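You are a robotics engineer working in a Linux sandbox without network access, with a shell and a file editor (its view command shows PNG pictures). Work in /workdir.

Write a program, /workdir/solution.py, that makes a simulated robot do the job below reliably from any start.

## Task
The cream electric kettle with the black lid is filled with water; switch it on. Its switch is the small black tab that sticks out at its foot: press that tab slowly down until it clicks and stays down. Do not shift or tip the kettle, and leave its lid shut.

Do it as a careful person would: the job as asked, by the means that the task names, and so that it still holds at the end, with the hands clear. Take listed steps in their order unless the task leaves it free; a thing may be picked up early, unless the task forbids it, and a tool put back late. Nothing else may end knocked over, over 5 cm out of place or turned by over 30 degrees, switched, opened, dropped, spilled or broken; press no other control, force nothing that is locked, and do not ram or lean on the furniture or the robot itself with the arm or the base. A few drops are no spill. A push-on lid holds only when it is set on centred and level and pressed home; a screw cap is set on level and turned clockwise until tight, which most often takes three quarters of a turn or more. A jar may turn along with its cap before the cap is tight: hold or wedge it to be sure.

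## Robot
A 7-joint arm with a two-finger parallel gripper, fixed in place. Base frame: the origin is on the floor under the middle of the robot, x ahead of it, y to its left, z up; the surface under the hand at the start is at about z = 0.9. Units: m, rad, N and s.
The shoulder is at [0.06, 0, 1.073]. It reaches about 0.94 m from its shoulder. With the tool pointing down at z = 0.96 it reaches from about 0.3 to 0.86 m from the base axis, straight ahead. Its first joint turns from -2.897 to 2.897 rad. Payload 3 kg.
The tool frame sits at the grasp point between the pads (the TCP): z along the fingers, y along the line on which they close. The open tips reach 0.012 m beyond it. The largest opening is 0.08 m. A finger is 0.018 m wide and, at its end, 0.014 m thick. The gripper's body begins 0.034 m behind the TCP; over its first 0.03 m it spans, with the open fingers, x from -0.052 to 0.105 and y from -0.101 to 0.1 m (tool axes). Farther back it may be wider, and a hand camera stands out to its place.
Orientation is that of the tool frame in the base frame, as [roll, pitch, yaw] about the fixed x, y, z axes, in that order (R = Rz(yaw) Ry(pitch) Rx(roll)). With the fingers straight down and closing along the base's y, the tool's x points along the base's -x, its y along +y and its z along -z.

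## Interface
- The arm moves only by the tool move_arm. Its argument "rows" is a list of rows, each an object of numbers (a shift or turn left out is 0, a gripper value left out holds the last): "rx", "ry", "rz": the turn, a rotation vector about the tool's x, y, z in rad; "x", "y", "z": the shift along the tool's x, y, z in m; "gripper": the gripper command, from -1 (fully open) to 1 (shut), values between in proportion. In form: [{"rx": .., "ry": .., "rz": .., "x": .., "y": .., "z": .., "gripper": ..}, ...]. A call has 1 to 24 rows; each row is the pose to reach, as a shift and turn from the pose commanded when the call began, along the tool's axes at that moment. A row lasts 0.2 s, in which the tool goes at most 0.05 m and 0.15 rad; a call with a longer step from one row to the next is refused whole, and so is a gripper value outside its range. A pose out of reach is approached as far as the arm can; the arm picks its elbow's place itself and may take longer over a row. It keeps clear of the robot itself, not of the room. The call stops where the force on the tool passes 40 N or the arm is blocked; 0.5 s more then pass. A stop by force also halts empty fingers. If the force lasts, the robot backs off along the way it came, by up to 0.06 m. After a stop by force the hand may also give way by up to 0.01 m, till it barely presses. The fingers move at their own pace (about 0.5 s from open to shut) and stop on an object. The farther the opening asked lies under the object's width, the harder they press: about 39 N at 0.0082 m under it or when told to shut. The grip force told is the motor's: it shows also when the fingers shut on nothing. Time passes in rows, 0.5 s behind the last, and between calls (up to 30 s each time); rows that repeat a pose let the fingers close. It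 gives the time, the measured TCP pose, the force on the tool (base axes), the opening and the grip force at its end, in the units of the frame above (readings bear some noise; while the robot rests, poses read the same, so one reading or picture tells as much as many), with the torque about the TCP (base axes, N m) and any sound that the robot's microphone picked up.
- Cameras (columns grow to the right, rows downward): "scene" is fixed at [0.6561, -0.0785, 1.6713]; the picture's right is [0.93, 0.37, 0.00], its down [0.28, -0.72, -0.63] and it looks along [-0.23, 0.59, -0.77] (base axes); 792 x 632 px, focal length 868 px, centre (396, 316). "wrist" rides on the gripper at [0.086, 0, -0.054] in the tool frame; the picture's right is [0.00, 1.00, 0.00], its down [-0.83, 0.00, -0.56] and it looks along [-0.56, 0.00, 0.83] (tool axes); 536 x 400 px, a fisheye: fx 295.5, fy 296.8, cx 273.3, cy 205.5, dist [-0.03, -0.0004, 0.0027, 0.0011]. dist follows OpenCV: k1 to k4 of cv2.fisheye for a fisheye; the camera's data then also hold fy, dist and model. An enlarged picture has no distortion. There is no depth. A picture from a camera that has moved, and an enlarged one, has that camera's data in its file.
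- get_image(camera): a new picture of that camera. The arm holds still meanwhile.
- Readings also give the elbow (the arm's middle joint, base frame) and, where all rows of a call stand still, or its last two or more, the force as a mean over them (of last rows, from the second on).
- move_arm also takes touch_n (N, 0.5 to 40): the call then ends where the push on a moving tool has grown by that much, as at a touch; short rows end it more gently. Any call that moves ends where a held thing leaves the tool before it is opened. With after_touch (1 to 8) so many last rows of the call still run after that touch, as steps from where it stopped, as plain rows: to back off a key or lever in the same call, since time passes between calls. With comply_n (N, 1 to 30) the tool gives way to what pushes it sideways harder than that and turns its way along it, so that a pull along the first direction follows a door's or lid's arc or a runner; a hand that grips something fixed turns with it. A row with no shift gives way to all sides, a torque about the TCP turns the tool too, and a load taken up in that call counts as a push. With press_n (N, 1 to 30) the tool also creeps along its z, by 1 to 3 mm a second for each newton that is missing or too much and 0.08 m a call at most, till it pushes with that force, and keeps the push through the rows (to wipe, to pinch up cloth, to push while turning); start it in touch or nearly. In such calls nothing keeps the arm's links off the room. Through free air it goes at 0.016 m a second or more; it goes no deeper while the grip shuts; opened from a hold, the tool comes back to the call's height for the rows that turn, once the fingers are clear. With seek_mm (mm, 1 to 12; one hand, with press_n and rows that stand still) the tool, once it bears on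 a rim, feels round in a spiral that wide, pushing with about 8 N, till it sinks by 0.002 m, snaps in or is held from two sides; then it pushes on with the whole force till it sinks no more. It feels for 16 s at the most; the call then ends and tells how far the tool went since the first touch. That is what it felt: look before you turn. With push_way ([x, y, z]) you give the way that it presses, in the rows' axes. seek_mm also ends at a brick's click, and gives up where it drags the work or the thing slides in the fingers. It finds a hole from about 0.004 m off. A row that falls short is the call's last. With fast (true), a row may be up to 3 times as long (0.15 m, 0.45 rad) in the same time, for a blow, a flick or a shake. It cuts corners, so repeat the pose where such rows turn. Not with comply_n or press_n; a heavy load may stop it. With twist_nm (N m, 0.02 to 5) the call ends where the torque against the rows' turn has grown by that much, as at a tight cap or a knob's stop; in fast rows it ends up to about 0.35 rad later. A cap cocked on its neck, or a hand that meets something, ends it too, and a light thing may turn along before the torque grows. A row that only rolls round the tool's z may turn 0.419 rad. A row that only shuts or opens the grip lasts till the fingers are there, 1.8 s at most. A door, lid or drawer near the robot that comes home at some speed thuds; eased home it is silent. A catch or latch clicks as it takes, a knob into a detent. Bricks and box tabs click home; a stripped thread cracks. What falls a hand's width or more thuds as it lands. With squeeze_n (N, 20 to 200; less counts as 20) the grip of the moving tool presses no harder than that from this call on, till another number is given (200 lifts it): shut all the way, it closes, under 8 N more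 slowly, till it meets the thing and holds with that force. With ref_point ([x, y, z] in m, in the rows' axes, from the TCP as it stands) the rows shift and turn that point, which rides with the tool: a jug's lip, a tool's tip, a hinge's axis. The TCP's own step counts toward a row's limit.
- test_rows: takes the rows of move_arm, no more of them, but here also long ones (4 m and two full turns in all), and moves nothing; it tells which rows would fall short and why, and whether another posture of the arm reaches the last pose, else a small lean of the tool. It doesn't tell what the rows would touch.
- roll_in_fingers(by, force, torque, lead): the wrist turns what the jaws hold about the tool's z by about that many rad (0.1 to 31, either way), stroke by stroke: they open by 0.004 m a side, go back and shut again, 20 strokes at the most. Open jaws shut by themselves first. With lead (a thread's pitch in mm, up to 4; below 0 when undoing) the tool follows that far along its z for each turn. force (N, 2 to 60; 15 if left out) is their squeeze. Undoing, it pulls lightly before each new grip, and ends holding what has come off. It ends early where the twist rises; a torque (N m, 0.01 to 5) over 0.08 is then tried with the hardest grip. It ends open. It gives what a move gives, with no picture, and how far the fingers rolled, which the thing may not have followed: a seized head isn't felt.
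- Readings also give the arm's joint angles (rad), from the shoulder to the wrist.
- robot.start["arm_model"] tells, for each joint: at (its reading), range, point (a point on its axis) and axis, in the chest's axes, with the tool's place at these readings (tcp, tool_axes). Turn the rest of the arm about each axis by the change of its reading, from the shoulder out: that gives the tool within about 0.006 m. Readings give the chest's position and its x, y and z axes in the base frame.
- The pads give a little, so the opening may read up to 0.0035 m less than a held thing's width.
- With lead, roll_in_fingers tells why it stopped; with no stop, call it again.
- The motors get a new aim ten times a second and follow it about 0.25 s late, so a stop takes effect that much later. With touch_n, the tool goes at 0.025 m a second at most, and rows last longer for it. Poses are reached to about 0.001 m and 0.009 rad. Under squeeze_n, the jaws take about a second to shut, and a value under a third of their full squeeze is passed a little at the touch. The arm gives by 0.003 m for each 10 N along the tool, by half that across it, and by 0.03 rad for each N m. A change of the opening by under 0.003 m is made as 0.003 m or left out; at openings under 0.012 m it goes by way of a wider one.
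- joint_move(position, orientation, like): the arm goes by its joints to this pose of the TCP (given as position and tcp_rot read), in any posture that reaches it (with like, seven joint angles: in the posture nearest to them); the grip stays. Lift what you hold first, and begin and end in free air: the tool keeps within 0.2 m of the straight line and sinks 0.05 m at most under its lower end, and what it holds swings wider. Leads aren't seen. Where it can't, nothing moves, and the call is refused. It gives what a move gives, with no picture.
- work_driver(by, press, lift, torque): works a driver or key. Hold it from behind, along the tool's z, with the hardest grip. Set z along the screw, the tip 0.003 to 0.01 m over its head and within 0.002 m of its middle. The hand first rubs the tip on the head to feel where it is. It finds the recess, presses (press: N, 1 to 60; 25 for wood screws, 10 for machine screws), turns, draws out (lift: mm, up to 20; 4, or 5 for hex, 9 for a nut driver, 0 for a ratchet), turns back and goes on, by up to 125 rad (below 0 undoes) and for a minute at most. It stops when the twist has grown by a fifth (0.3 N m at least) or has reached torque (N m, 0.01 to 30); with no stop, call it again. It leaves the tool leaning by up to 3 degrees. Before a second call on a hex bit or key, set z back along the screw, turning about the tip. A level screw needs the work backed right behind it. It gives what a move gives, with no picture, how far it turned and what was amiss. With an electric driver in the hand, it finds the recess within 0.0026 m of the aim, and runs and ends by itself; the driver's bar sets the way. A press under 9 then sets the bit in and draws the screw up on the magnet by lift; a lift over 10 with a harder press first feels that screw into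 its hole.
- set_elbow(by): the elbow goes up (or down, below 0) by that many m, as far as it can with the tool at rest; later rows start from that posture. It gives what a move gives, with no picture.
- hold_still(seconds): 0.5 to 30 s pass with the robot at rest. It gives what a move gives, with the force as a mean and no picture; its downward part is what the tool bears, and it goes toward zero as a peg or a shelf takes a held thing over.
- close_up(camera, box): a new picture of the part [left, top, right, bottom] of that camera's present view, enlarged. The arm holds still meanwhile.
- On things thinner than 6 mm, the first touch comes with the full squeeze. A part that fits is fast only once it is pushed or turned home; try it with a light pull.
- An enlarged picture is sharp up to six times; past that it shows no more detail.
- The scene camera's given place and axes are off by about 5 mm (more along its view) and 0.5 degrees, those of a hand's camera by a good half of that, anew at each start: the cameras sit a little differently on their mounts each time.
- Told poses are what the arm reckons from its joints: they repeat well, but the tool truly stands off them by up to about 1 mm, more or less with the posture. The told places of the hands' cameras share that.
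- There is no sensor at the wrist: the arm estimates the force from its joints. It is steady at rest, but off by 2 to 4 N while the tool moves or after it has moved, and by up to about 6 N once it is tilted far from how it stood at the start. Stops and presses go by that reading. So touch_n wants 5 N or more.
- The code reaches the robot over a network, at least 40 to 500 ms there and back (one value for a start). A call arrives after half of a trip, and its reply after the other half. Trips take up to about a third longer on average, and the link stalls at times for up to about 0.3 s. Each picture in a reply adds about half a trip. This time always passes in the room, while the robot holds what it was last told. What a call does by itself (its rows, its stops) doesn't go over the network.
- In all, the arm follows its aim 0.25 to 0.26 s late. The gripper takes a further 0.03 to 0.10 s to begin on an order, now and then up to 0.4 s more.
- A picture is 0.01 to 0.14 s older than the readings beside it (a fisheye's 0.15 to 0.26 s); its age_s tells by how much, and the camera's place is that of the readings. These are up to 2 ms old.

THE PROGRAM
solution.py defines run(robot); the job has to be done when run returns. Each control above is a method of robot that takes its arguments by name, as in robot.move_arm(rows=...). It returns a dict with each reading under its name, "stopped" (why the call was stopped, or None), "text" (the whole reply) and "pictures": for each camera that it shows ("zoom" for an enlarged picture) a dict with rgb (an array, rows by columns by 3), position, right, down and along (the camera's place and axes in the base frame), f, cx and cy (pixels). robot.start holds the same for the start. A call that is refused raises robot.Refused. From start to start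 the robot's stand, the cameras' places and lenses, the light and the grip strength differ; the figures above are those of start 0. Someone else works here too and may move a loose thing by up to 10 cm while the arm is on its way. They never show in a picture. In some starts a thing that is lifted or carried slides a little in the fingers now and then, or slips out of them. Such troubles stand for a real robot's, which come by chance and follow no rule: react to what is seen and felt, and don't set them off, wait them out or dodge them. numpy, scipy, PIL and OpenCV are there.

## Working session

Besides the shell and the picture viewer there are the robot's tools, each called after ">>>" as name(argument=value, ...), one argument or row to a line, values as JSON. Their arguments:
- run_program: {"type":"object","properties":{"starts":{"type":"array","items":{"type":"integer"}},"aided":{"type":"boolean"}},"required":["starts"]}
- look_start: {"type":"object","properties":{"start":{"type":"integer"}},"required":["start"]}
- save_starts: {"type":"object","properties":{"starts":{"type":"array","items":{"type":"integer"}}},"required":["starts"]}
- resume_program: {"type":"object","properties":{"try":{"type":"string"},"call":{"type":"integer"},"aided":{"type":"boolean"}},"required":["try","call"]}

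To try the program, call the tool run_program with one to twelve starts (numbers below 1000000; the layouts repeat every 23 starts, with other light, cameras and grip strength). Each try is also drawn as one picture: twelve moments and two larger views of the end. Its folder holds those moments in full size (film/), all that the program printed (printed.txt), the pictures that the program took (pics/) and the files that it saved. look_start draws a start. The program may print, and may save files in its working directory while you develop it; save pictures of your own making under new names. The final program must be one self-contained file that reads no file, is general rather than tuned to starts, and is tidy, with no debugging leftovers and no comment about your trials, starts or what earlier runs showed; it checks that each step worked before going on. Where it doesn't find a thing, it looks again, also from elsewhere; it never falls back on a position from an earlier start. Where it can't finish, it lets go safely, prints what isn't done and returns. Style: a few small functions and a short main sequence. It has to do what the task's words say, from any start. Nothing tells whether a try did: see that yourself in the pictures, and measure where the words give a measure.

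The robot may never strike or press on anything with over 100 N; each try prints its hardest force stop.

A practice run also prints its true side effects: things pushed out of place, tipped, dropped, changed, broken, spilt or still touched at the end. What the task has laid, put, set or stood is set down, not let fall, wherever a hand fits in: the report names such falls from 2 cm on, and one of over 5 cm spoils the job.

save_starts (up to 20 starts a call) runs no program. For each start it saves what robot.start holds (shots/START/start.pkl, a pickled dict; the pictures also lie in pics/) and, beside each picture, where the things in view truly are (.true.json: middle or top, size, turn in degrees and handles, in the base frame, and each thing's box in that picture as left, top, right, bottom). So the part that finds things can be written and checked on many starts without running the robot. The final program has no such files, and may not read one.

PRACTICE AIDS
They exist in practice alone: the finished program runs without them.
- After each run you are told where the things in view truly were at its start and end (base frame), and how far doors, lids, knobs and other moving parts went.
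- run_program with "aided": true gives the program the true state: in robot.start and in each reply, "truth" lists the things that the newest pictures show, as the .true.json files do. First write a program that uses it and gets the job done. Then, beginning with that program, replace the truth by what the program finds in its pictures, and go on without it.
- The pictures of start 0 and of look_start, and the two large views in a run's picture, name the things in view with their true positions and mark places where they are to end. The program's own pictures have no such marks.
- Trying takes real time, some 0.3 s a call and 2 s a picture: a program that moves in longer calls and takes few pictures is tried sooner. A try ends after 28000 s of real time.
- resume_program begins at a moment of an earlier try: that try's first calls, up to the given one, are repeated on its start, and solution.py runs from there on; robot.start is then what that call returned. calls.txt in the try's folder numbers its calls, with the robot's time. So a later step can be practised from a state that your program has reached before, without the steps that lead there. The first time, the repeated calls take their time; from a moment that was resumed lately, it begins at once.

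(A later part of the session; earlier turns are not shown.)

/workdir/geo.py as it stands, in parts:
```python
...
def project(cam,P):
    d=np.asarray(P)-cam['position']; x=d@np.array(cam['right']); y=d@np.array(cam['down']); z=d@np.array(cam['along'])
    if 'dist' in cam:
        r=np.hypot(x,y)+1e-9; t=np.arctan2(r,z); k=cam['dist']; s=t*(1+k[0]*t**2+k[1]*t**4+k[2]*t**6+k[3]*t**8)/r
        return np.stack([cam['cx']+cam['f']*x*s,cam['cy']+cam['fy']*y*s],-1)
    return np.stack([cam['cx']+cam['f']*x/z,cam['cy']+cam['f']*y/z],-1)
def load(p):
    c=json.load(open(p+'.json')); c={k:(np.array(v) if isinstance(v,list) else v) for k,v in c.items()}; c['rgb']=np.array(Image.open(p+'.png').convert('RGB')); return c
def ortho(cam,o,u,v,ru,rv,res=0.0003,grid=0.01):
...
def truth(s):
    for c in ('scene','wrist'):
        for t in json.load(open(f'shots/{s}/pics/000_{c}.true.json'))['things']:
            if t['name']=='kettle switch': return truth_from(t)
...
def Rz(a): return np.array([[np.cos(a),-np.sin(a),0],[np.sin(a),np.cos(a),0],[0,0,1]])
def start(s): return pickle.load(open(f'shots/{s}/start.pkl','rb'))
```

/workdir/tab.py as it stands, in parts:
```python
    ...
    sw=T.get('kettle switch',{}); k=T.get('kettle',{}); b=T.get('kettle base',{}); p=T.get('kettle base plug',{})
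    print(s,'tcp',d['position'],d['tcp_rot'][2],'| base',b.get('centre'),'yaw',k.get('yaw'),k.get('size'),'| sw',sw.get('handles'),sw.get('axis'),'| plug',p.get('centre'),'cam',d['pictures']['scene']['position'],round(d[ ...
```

View /tmp/a.png

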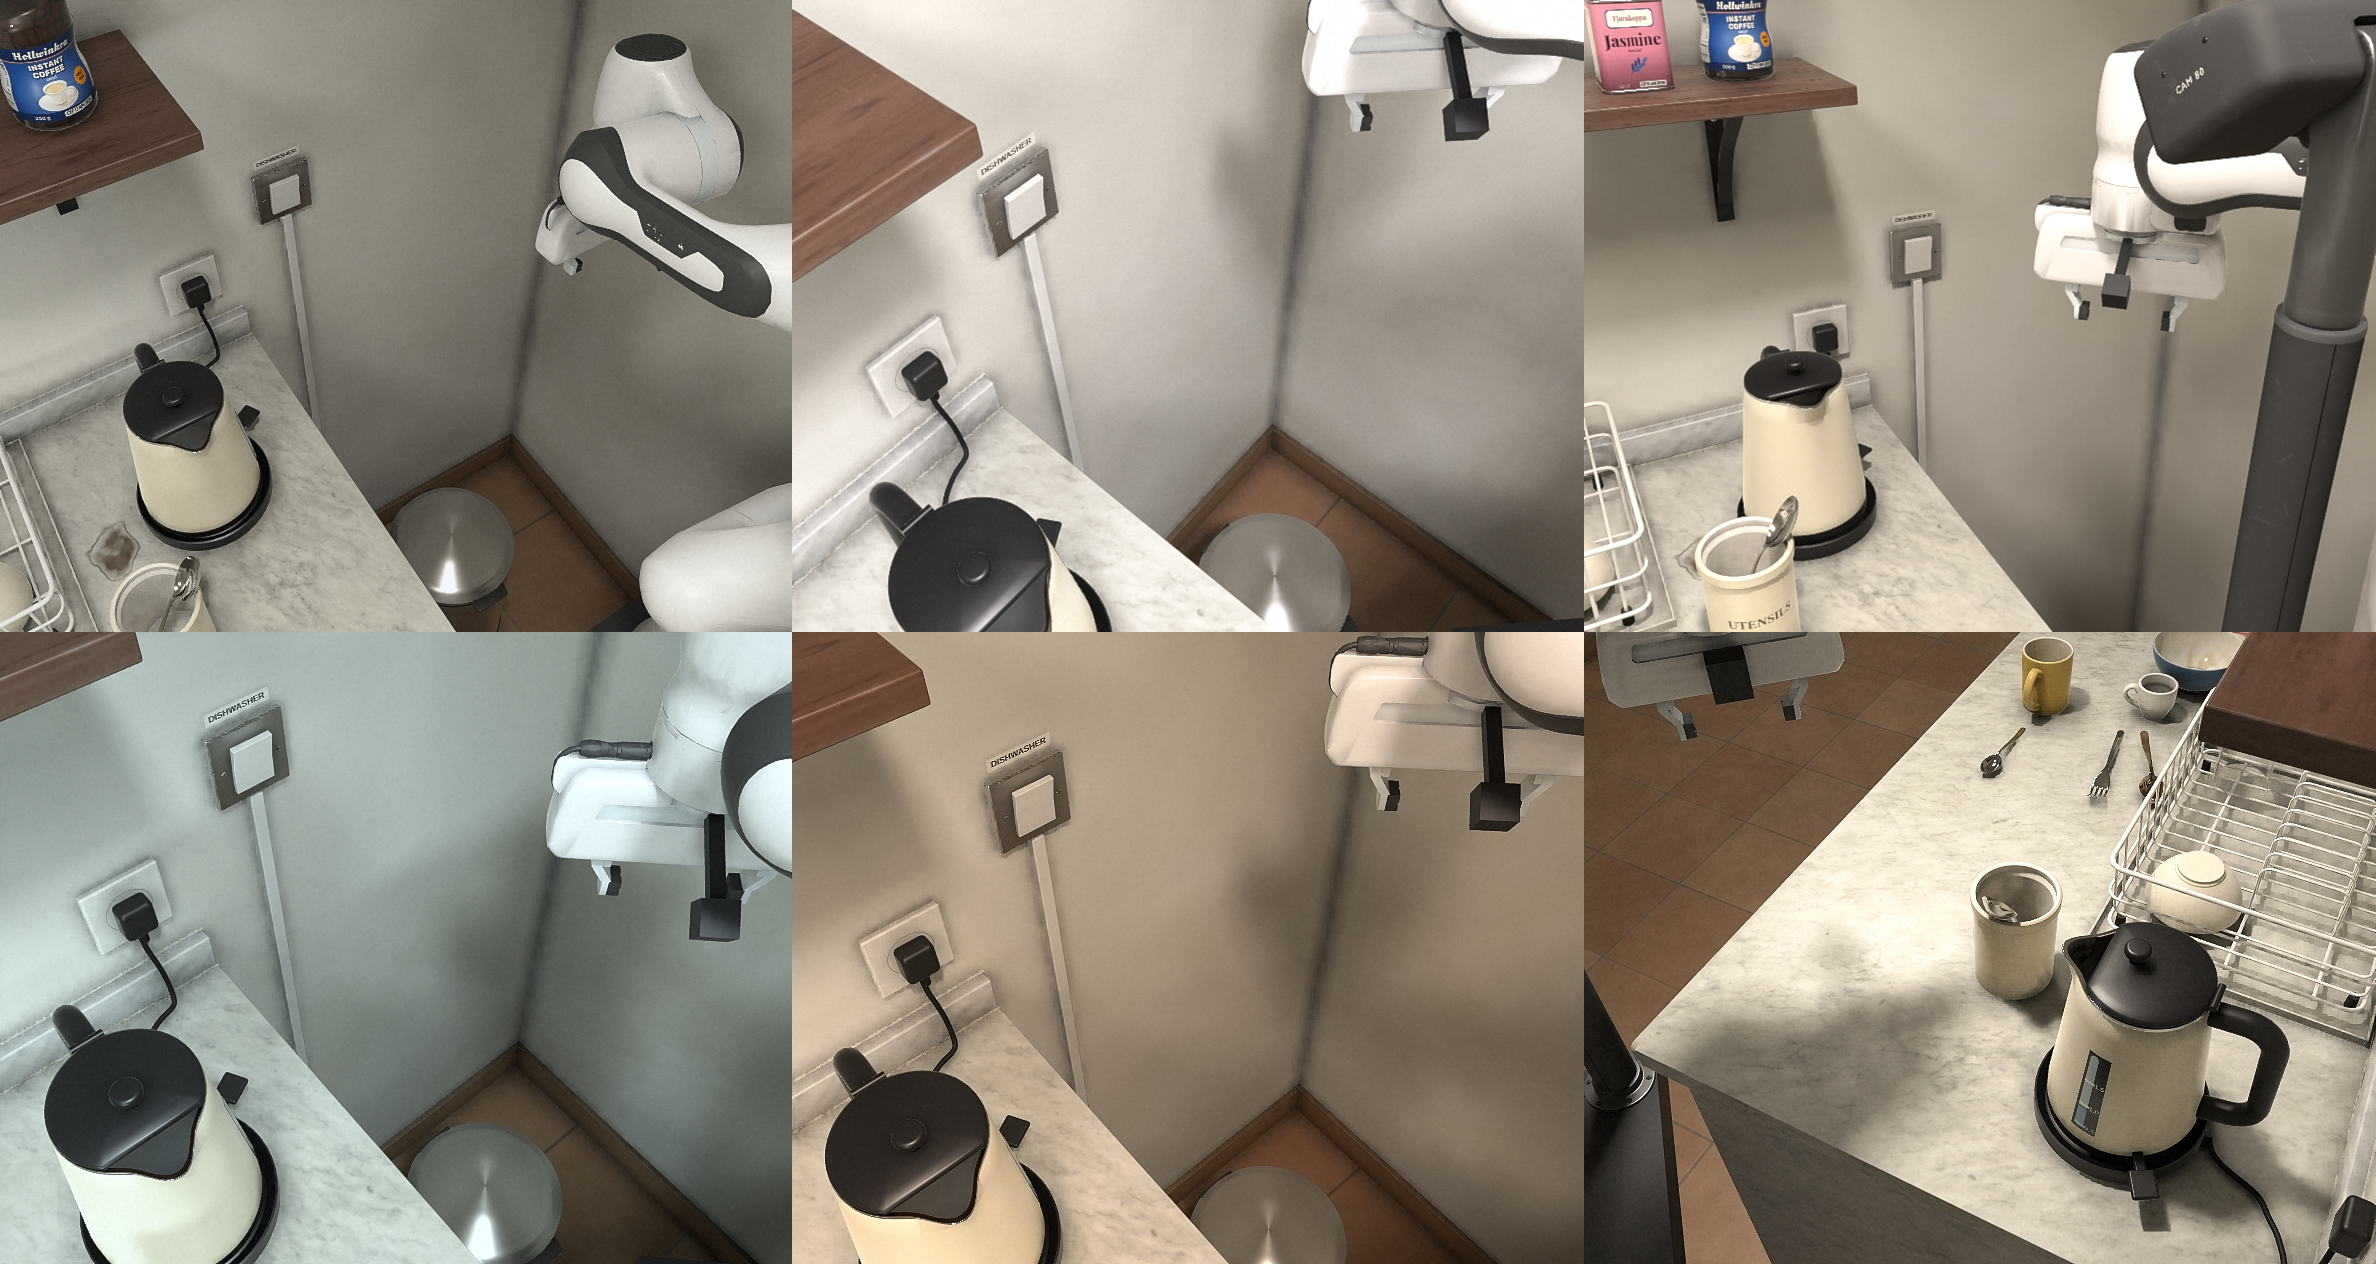

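View /tmp/b.png

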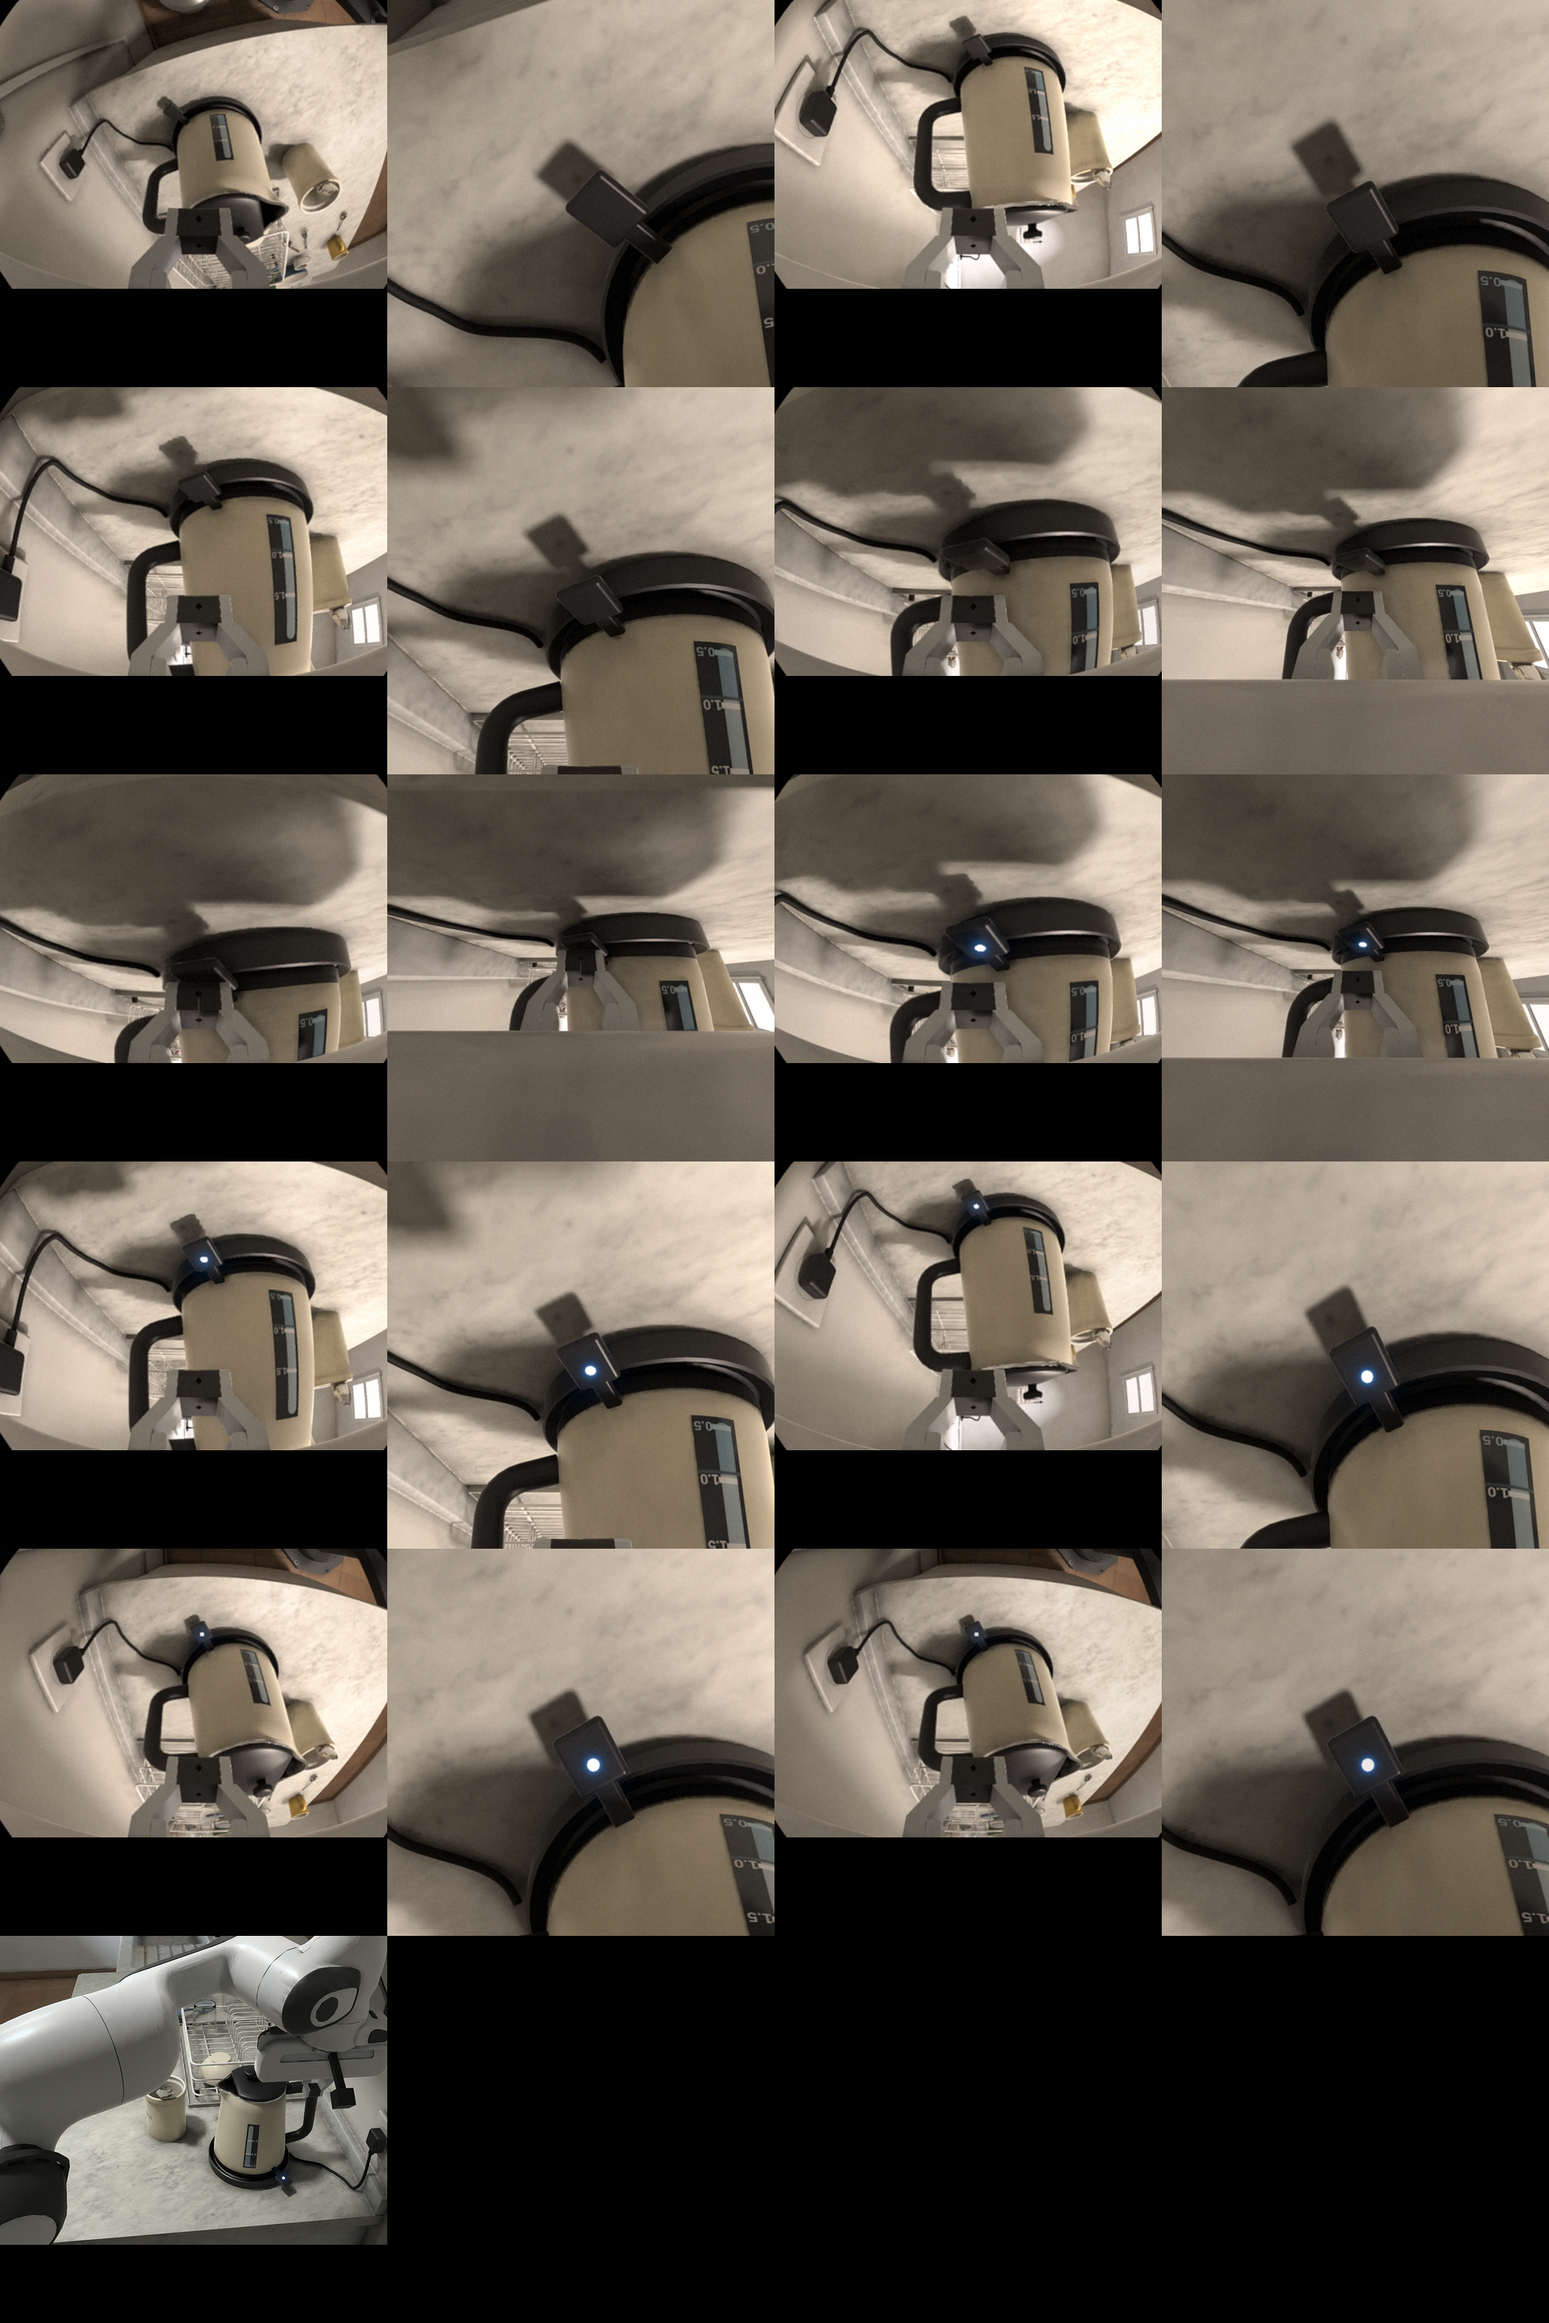

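```bash
cd /workdir; rm /tmp/a.png /tmp/b.png; python3 - <<'E'
from geo import *
T=truth(2);R=Rz(T[3]);o=np.array([T[0],T[1],0.9])
c=load('runs/005_start2/pics/007_wrist')
i1=ortho(c,o,R[:,0],[0,0,1],(-0.11,0.17),(-0.03,0.27),res=0.0005)
c=load('runs/004_start0/pics/001_zoom');o0=np.array([.56,.45,.9])
i2=ortho(c,o0,[1,0,0],[0,0,1],(-0.11,0.17),(-0.03,0.27),res=0.0005)
i3=ortho(start(27)['pictures']['scene'],[*truth(27)[:2],1.113],Rz(np.pi/4)[:,0],Rz(np.pi/4)[:,1],(-0.11,0.17),(-0.15,0.15),res=0.0005)
n=min(len(i1),len(i3))
top=np.hstack([i1[:n],i2[:n],i3[:n]])
ims=[]
for c,o,yaw in ((load('runs/005_start2/pics/007_wrist'),o,T[3]),(load('runs/004_start0/pics/001_zoom'),o0,0),(load('runs/004_start0/pics/007_wrist'),o0,0)):
    a=np.radians(np.arange(-150,-10,0.25))+yaw; z=np.arange(0.23,0,-0.0004)
    r=0.078-(z-0.03)*(0.078-0.063)/(0.212-0.03)
    P=o+np.stack([r[:,None]*np.cos(a),r[:,None]*np.sin(a),z[:,None]+0*a],-1)
    uv=project(c,P).astype(np.float32); im=cv2.remap(c['rgb'],uv[...,0],uv[...,1],cv2.INTER_CUBIC); im=(255*(im/255.)**0.6).astype(np.uint8);ov=im.copy()
    for g in range(-150,10,10): x=int((g+150)/0.25); cv2.line(ov,(x,0),(x,999),(255,0,0)); cv2.putText(im,str(g),(x,10),0,.35,(255,255,0))
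    for g in range(0,230,10): y=int((230-g)/0.4); cv2.line(ov,(0,y),(999,y),(255,0,0)); cv2.putText(im,str(g),(0,y),0,.35,(255,255,0))
    ims.append(cv2.addWeighted(im,.75,ov,.25,0))
b=np.hstack(ims);n=min(b.shape[1],top.shape[1])
Image.fromarray(np.vstack([top[:,:n],b[:,:n]])).save('/tmp/a.png')
E
```

```text
(no output)
```

View /tmp/a.png

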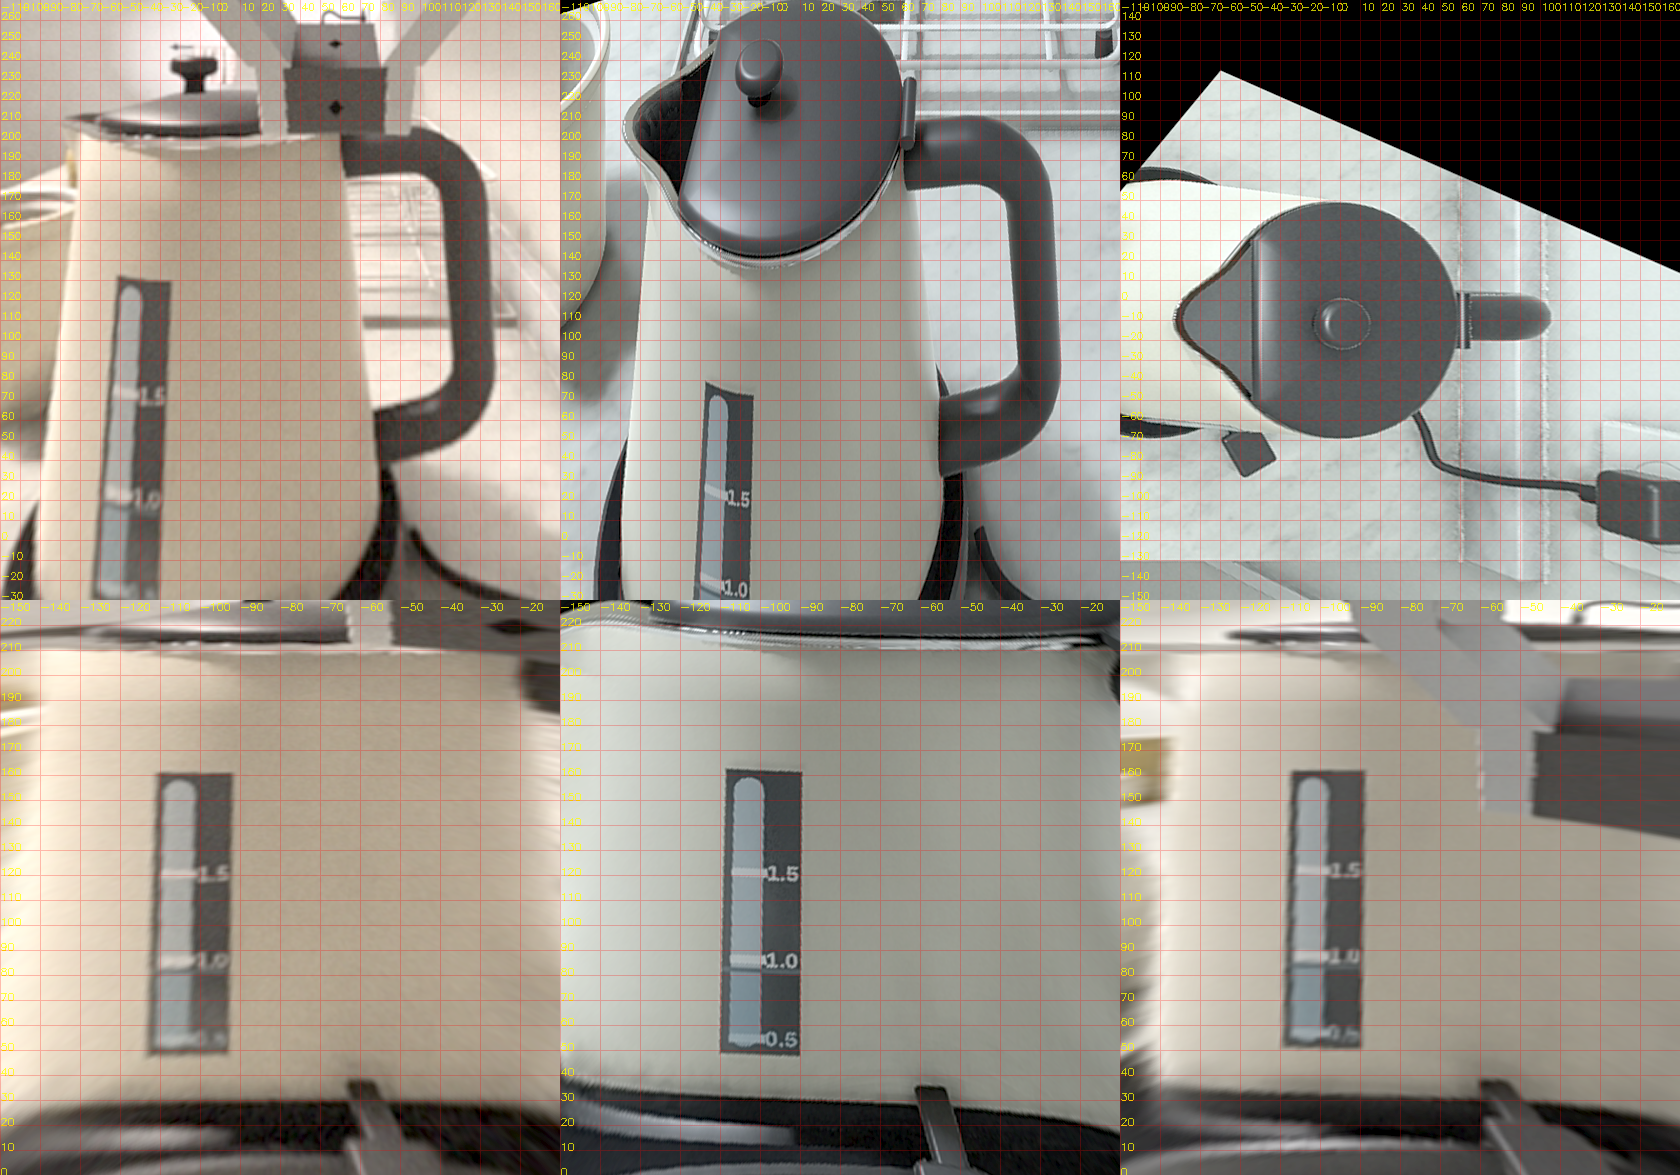

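```bash
cd /workdir; cat > vision.py <<'E'
import itertools
import cv2
import numpy as np
from scipy.ndimage import map_coordinates, maximum_filter

UP = np.array([0.0, 0.0, 1.0])
COUNTER_Z = 0.9
FOOT_Z, RIM_Z = 0.032, 0.212
TAB_ANGLE = np.radians(-60)
TAB_RADIUS, TAB_HALF, TAB_TOP = 0.112, 0.013, 0.042


def body_radius(z):
    return np.interp(z, [FOOT_Z, RIM_Z], [0.078, 0.062])


def outward(angle):
    return np.stack([np.cos(angle), np.sin(angle), np.zeros_like(angle)], -1)


def round_edges():
    """Borders that look alike at any yaw, as (point, way to the black side): body's foot, base, lid."""
    edges = []
    for out in outward(np.radians(np.arange(0, 360, 10.0))):
        edges += [(0.078 * out + FOOT_Z * UP, -UP), (0.089 * out, 0.7 * (UP - out)),
                  (0.060 * out + RIM_Z * UP, -out)]
    return np.array(edges)


def side_edges():
    """Borders that tell the yaw: water gauge, handle, spout and tab."""
    edges = []
    for z, side in itertools.product(np.linspace(0.056, 0.156, 10), (-1, 1)):
        out = outward(np.radians(-99.5 + side * 9.7))
        edges.append((body_radius(z) * out + z * UP, side * np.cross(out, UP)))
    for angle, (z, way) in itertools.product((-106, -101, -96, -92), ((0.05, UP), (0.161, -UP))):
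        edges.append((body_radius(z) * outward(np.radians(angle)) + z * UP, way))
    handle = np.array([(0.075, 0.195), (0.090, 0.196), (0.106, 0.193), (0.120, 0.180), (0.125, 0.160),
                       (0.126, 0.140), (0.127, 0.120), (0.128, 0.100), (0.128, 0.080), (0.118, 0.063),
                       (0.103, 0.057), (0.090, 0.054)])
    for (x, z), (dx, dz) in zip(handle, np.gradient(handle, axis=0)):
        for way in np.array([-dz, 0, dx]) / np.hypot(dx, dz), np.array([0, 1.0, 0]):
            edges += [([x, 0, z] - 0.0115 * side * way, side * way) for side in (-1, 1)]
    for t, side in itertools.product(np.linspace(0, 1, 4), (-1, 1)):
        edges.append(([-0.058 - 0.018 * t, side * (0.024 - 0.020 * t), RIM_Z], [0.75, -side * 0.66, 0]))
    pad = TAB_RADIUS * outward(TAB_ANGLE) + (TAB_TOP - 0.003) * UP
    for out, t in itertools.product(outward(TAB_ANGLE + np.radians([-90, 0, 90])), np.linspace(-0.7, 0.7, 5)):
        edges.append((pad + TAB_HALF * (out + t * np.cross(UP, out)), -out))
    return np.array(edges)


ROUND = round_edges()
EDGES = np.concatenate([ROUND, side_edges()])


def turned(points, yaw):
    x, y, z = np.moveaxis(points, -1, 0)
    c, s = np.cos(yaw), np.sin(yaw)
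    return np.stack(np.broadcast_arrays(c * x - s * y, s * x + c * y, z), -1)


def sample(picture, image, points):
    """The image's values at base-frame points; nan where a point is out of view."""
    x, y, z = ((points - picture["position"]) @ picture[axis] for axis in ("right", "down", "along"))
    scale = 1 / np.maximum(z, 1e-6)
    if "dist" in picture:
        r = np.hypot(x, y) + 1e-9
        t = np.arctan2(r, z)
        scale = t * np.polyval([*picture["dist"][::-1], 1], t * t) / r
    column = picture["cx"] + picture["f"] * x * scale
    row = picture["cy"] + picture.get("fy", picture["f"]) * y * scale
    values = map_coordinates(image, [row, column], order=1, cval=np.nan)
    return np.where(z > 0.02, values, np.nan)


def hidden(points, eye):
    """Which of these kettle-frame points the body hides from the eye."""
    ray = eye - points
    ray /= np.linalg.norm(ray, axis=-1, keepdims=True)
    result = False
    for step in (0.015, 0.04, 0.08, 0.13):
        x, y, z = np.moveaxis(points + step * ray, -1, 0)
        result = result | ((z < RIM_Z) & (np.hypot(x, y) < body_radius(z)))
    return result


def contrasts(picture, poses, edges, gap):
    """Per pose and edge, how much darker its black side is (-1 to 1); nan where it can't be seen."""
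    grey = np.log(picture["rgb"][..., :2].mean(-1, dtype=np.float32) + 12)
    origin, yaw = poses[:, None, :3], poses[:, None, 3]
    dark, light = (sample(picture, grey, origin + turned(edges[:, 0] + g * edges[:, 1], yaw)) for g in (gap, -gap))
    unseen = hidden(edges[:, 0], turned(picture["position"] - origin, -yaw))
    return np.where(unseen, np.nan, np.tanh(1.5 * (light - dark)))


def evidence(picture, poses, edges, gap):
    return np.nansum(contrasts(picture, poses, edges, gap) - 0.2, axis=1)


def refine(picture, pose, gaps):
    """Climb from a pose to the best fit nearby, with ever narrower gaps."""
    steps = np.array(list(itertools.product((0, -1, 1), repeat=4))) * [1, 1, 1, 12]
    for gap in gaps:
        for _ in range(20):
            poses = pose + steps * gap / 3
            best = np.argmax(evidence(picture, poses, EDGES, gap))
            pose = poses[best]
            if best == 0:
                break
    return pose


def locate(picture, around, spread):
    offsets = np.arange(-spread, spread, 0.01)
    grid = np.array([(around[0] + dx, around[1] + dy, COUNTER_Z, 0) for dx in offsets for dy in offsets])
    score = np.concatenate([evidence(picture, part, ROUND[::2], 0.008) for part in np.array_split(grid, 8)])
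    peaks = maximum_filter(score.reshape(len(offsets), -1), 5).ravel() == score
    fits = []
    for spot in grid[np.argsort(-score * peaks)[:4]]:
        poses = spot + np.outer(np.radians(np.arange(0, 360, 3)), [0, 0, 0, 1])
        fits.append(refine(picture, poses[np.argmax(evidence(picture, poses, EDGES, 0.008))], (0.008, 0.004)))
    fits = np.array(fits)
    ev = evidence(picture, fits, EDGES, 0.004)
    pose = refine(picture, fits[np.argmax(ev)], (0.002, 0.001))
    c = contrasts(picture, pose[None], EDGES, 0.004)
    return pose, np.nanmean(c), np.isfinite(c).sum(), ev
E
cat > t1.py <<'E'
import sys,time,warnings; warnings.simplefilter('ignore')
from geo import *; import vision as V
for s in range(int(sys.argv[1]),int(sys.argv[2])):
    d=start(s);T=truth(s);out=[]
    for c in ('scene','wrist'):
        t=time.time();p,m,n,ev=V.locate(d['pictures'][c],(0,0),0.95);e=p-T;e[3]=np.degrees((e[3]+np.pi)%(2*np.pi)-np.pi)/1000
        out.append(f"{c} {np.round(e*1000).astype(int)} m={m:.2f} n={n} ev={np.round(np.sort(ev)[::-1]).astype(int)} {time.time()-t:.1f}s")
    print(s,' | '.join(out),flush=True)
E
export OMP_NUM_THREADS=1; python3 t1.py 0 20 > /tmp/o1 & python3 t1.py 20 40 > /tmp/o2; wait; cat /tmp/o1 /tmp/o2
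```

```text
0 scene [ 3 -6  7  2] m=0.42 n=176 ev=[57  3  1 -3] 1.2s | wrist [-1 -6  4 -2] m=0.58 n=135 ev=[54  2 -1 -1] 0.9s
1 scene [ 0 -6 11 -1] m=0.58 n=175 ev=[76  8  1 -3] 1.1s | wrist [ 0 -4  5 -2] m=0.59 n=122 ev=[47  7  4  0] 0.8s
2 scene [12 -6 -1  2] m=0.44 n=177 ev=[67  3  2 -6] 0.9s | wrist [-5 -1  4  0] m=0.57 n=121 ev=[48  8  6  2] 0.9s
3 scene [-1 -4  9  2] m=0.49 n=176 ev=[69  4  3 -3] 1.0s | wrist [-4 -3  1  0] m=0.58 n=97 ev=[39  9  4  4] 0.8s
4 scene [-13  -2   7   0] m=0.55 n=137 ev=[55  8  5  3] 1.0s | wrist [ 171 -454    1   77] m=0.38 n=40 ev=[9 8 7 3] 0.9s
5 scene [-4 -8  9  4] m=0.50 n=176 ev=[59  3  1  1] 1.0s | wrist [ 0 -4 -3 -1] m=0.57 n=142 ev=[54  8 -1 -2] 0.9s
6 scene [-11  -4   4   0] m=0.55 n=90 ev=[37  4  2  1] 0.9s | wrist [ 1 -5 -3 -1] m=0.62 n=139 ev=[60  8  3  1] 0.8s
7 scene [5 3 4 2] m=0.41 n=176 ev=[61  5  1  0] 1.0s | wrist [ 0 -3  1 -1] m=0.56 n=144 ev=[54  7  3 -6] 0.9s
8 scene [ 5 -5 11 -2] m=0.56 n=176 ev=[75  7  5  4] 1.0s | wrist [ 1 -2 -1 -2] m=0.67 n=89 ev=[42  7  4  4] 0.8s
9 scene [10 -2  6  4] m=0.41 n=177 ev=[58  5  5 -4] 1.0s | wrist [ 1 -3  2  0] m=0.55 n=126 ev=[52  8  3 -5] 0.8s
10 scene [-2  2  5 -2] m=0.60 n=176 ev=[72  2  1  1] 1.0s | wrist [-2  1  2 -2] m=0.67 n=101 ev=[49  7  7  3] 0.8s
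11 scene [  6 -11   9  -2] m=0.54 n=176 ev=[62  8  7  6] 0.9s | wrist [-2 -4 11  0] m=0.59 n=127 ev=[51  9  7 -4] 0.8s
12 scene [  5 -10   4  -3] m=0.43 n=176 ev=[51  3  0 -4] 1.0s | wrist [-1  0  5  0] m=0.59 n=98 ev=[46  9  8 -5] 0.8s
13 scene [-11  -5  17   0] m=0.60 n=105 ev=[43  3  2 -5] 1.2s | wrist [-1 -6  6  0] m=0.58 n=76 ev=[37  9  5  4] 0.8s
14 scene [-3 -6  0  0] m=0.59 n=115 ev=[51  6  3  3] 1.0s | wrist [-4 -5  5 -1] m=0.62 n=71 ev=[35  9  8  7] 0.9s
15 scene [3 1 3 3] m=0.46 n=176 ev=[68 11  8  2] 1.0s | wrist [   3   -1    5 -161] m=0.25 n=175 ev=[ 9  8  2 -1] 0.8s
16 scene [ 8 -1 12 -1] m=0.61 n=177 ev=[72 11  5 -5] 1.0s | wrist [-1 -4  0 -1] m=0.66 n=99 ev=[50  9  4  3] 0.7s
17 scene [-5 -8  4  0] m=0.55 n=87 ev=[35  7  7  2] 1.0s | wrist [  5 -11   0 -90] m=0.84 n=15 ev=[10  6  6  3] 0.7s
18 scene [-6  1 10  1] m=0.55 n=117 ev=[43  7  3 -1] 1.2s | wrist [ 7 -3 -4 -1] m=0.65 n=100 ev=[51  9  9  1] 0.8s
19 scene [5 1 7 3] m=0.39 n=176 ev=[56 10  8  1] 1.0s | wrist [-5 -3  2 24] m=0.42 n=93 ev=[21  9 -1 -4] 0.8s
20 scene [ 5  2 -2  3] m=0.48 n=177 ev=[64  6  3 -1] 1.0s | wrist [-3 -4  6 -1] m=0.58 n=124 ev=[49  7  5  3] 0.8s
21 scene [ 4 -5  0 -1] m=0.58 n=145 ev=[55  7  7  2] 0.9s | wrist [  3  10 -15   6] m=0.53 n=67 ev=[23  8  5  2] 0.8s
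22 scene [ 10 -13   2  -2] m=0.61 n=175 ev=[78 10  3  0] 0.9s | wrist [-9 -2  7  0] m=0.57 n=126 ev=[49  7  4  2] 0.8s
23 scene [-8 -8  3  0] m=0.64 n=144 ev=[68  5  0 -5] 0.9s | wrist [-2 -1  4 -1] m=0.64 n=58 ev=[30  8  7  6] 0.8s
24 scene [9 5 8 2] m=0.47 n=176 ev=[66  9  7  0] 0.9s | wrist [-3 -3  0 -1] m=0.65 n=86 ev=[39  2 -1 -1] 0.7s
25 scene [ 7 -2  2  1] m=0.54 n=104 ev=[39  7  7  4] 1.0s | wrist [ 224 -481   -3   86] m=0.28 n=39 ev=[5 4 3 2] 0.8s
26 scene [ 7 -6 10 -2] m=0.57 n=176 ev=[68  3 -2 -3] 0.9s | wrist [ 1  4  2 -1] m=0.62 n=132 ev=[56  8  4  2] 0.8s
27 scene [  4 -11   6   0] m=0.58 n=123 ev=[50  5  0  0] 1.1s | wrist [  7 -11   5  -1] m=0.62 n=48 ev=[24 10  3  3] 0.8s
28 scene [ 6 -2  6  3] m=0.45 n=177 ev=[62  4  3  2] 1.0s | wrist [ 0 -1 -3 -6] m=0.41 n=116 ev=[25  8  4  2] 0.7s
29 scene [-2 -5  1 -1] m=0.55 n=177 ev=[73  9  4  1] 1.1s | wrist [-5  1  1  0] m=0.61 n=112 ev=[46  8  0 -1] 0.7s
30 scene [-17  -8   4   1] m=0.62 n=111 ev=[53  2  1 -2] 1.0s | wrist [-4 -5  8 -1] m=0.51 n=41 ev=[15 10  8  4] 0.8s
31 scene [ 6 -8  3  4] m=0.49 n=175 ev=[60  3  3  2] 0.9s | wrist [-8 -2  2 -1] m=0.55 n=126 ev=[47  8  4 -3] 0.8s
32 scene [1 0 4 0] m=0.49 n=130 ev=[41  5  4  3] 0.9s | wrist [  82 -896    7   63] m=0.66 n=17 ev=[9 9 7 3] 0.8s
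33 scene [-6  3 -6 -1] m=0.57 n=176 ev=[67  8  5  2] 1.1s | wrist [-1  0  4 -2] m=0.60 n=126 ev=[51  8  7  0] 0.8s
34 scene [-4 -5 10  0] m=0.58 n=102 ev=[41  6  3  0] 1.0s | wrist [  60 -865    0   62] m=0.68 n=16 ev=[ 9  5  5 -2] 0.8s
35 scene [3 0 4 0] m=0.54 n=147 ev=[55  9  7 -2] 0.9s | wrist [ 0 -1  3 -1] m=0.65 n=73 ev=[33 11  5  4] 0.7s
36 scene [-2 -6 -6  0] m=0.51 n=95 ev=[33  6  5 -6] 1.1s | wrist [  25 -883    1   64] m=0.63 n=17 ev=[9 6 6 6] 0.8s
37 scene [ 9 -2  4  3] m=0.47 n=176 ev=[66  7  2 -1] 1.0s | wrist [-7 -2  6 -1] m=0.58 n=121 ev=[47  7  7  6] 0.9s
38 scene [-3 -1  3 -1] m=0.64 n=108 ev=[47  4  3 -5] 1.0s | wrist [ 0 -5 -3 -1] m=0.63 n=77 ev=[39  7  4  1] 0.8s
39 scene [ 4 -5 -8 -1] m=0.55 n=124 ev=[45  1  1 -1] 1.1s | wrist [-3 -2  3 -2] m=0.67 n=73 ev=[36 11  9  8] 0.8s
```

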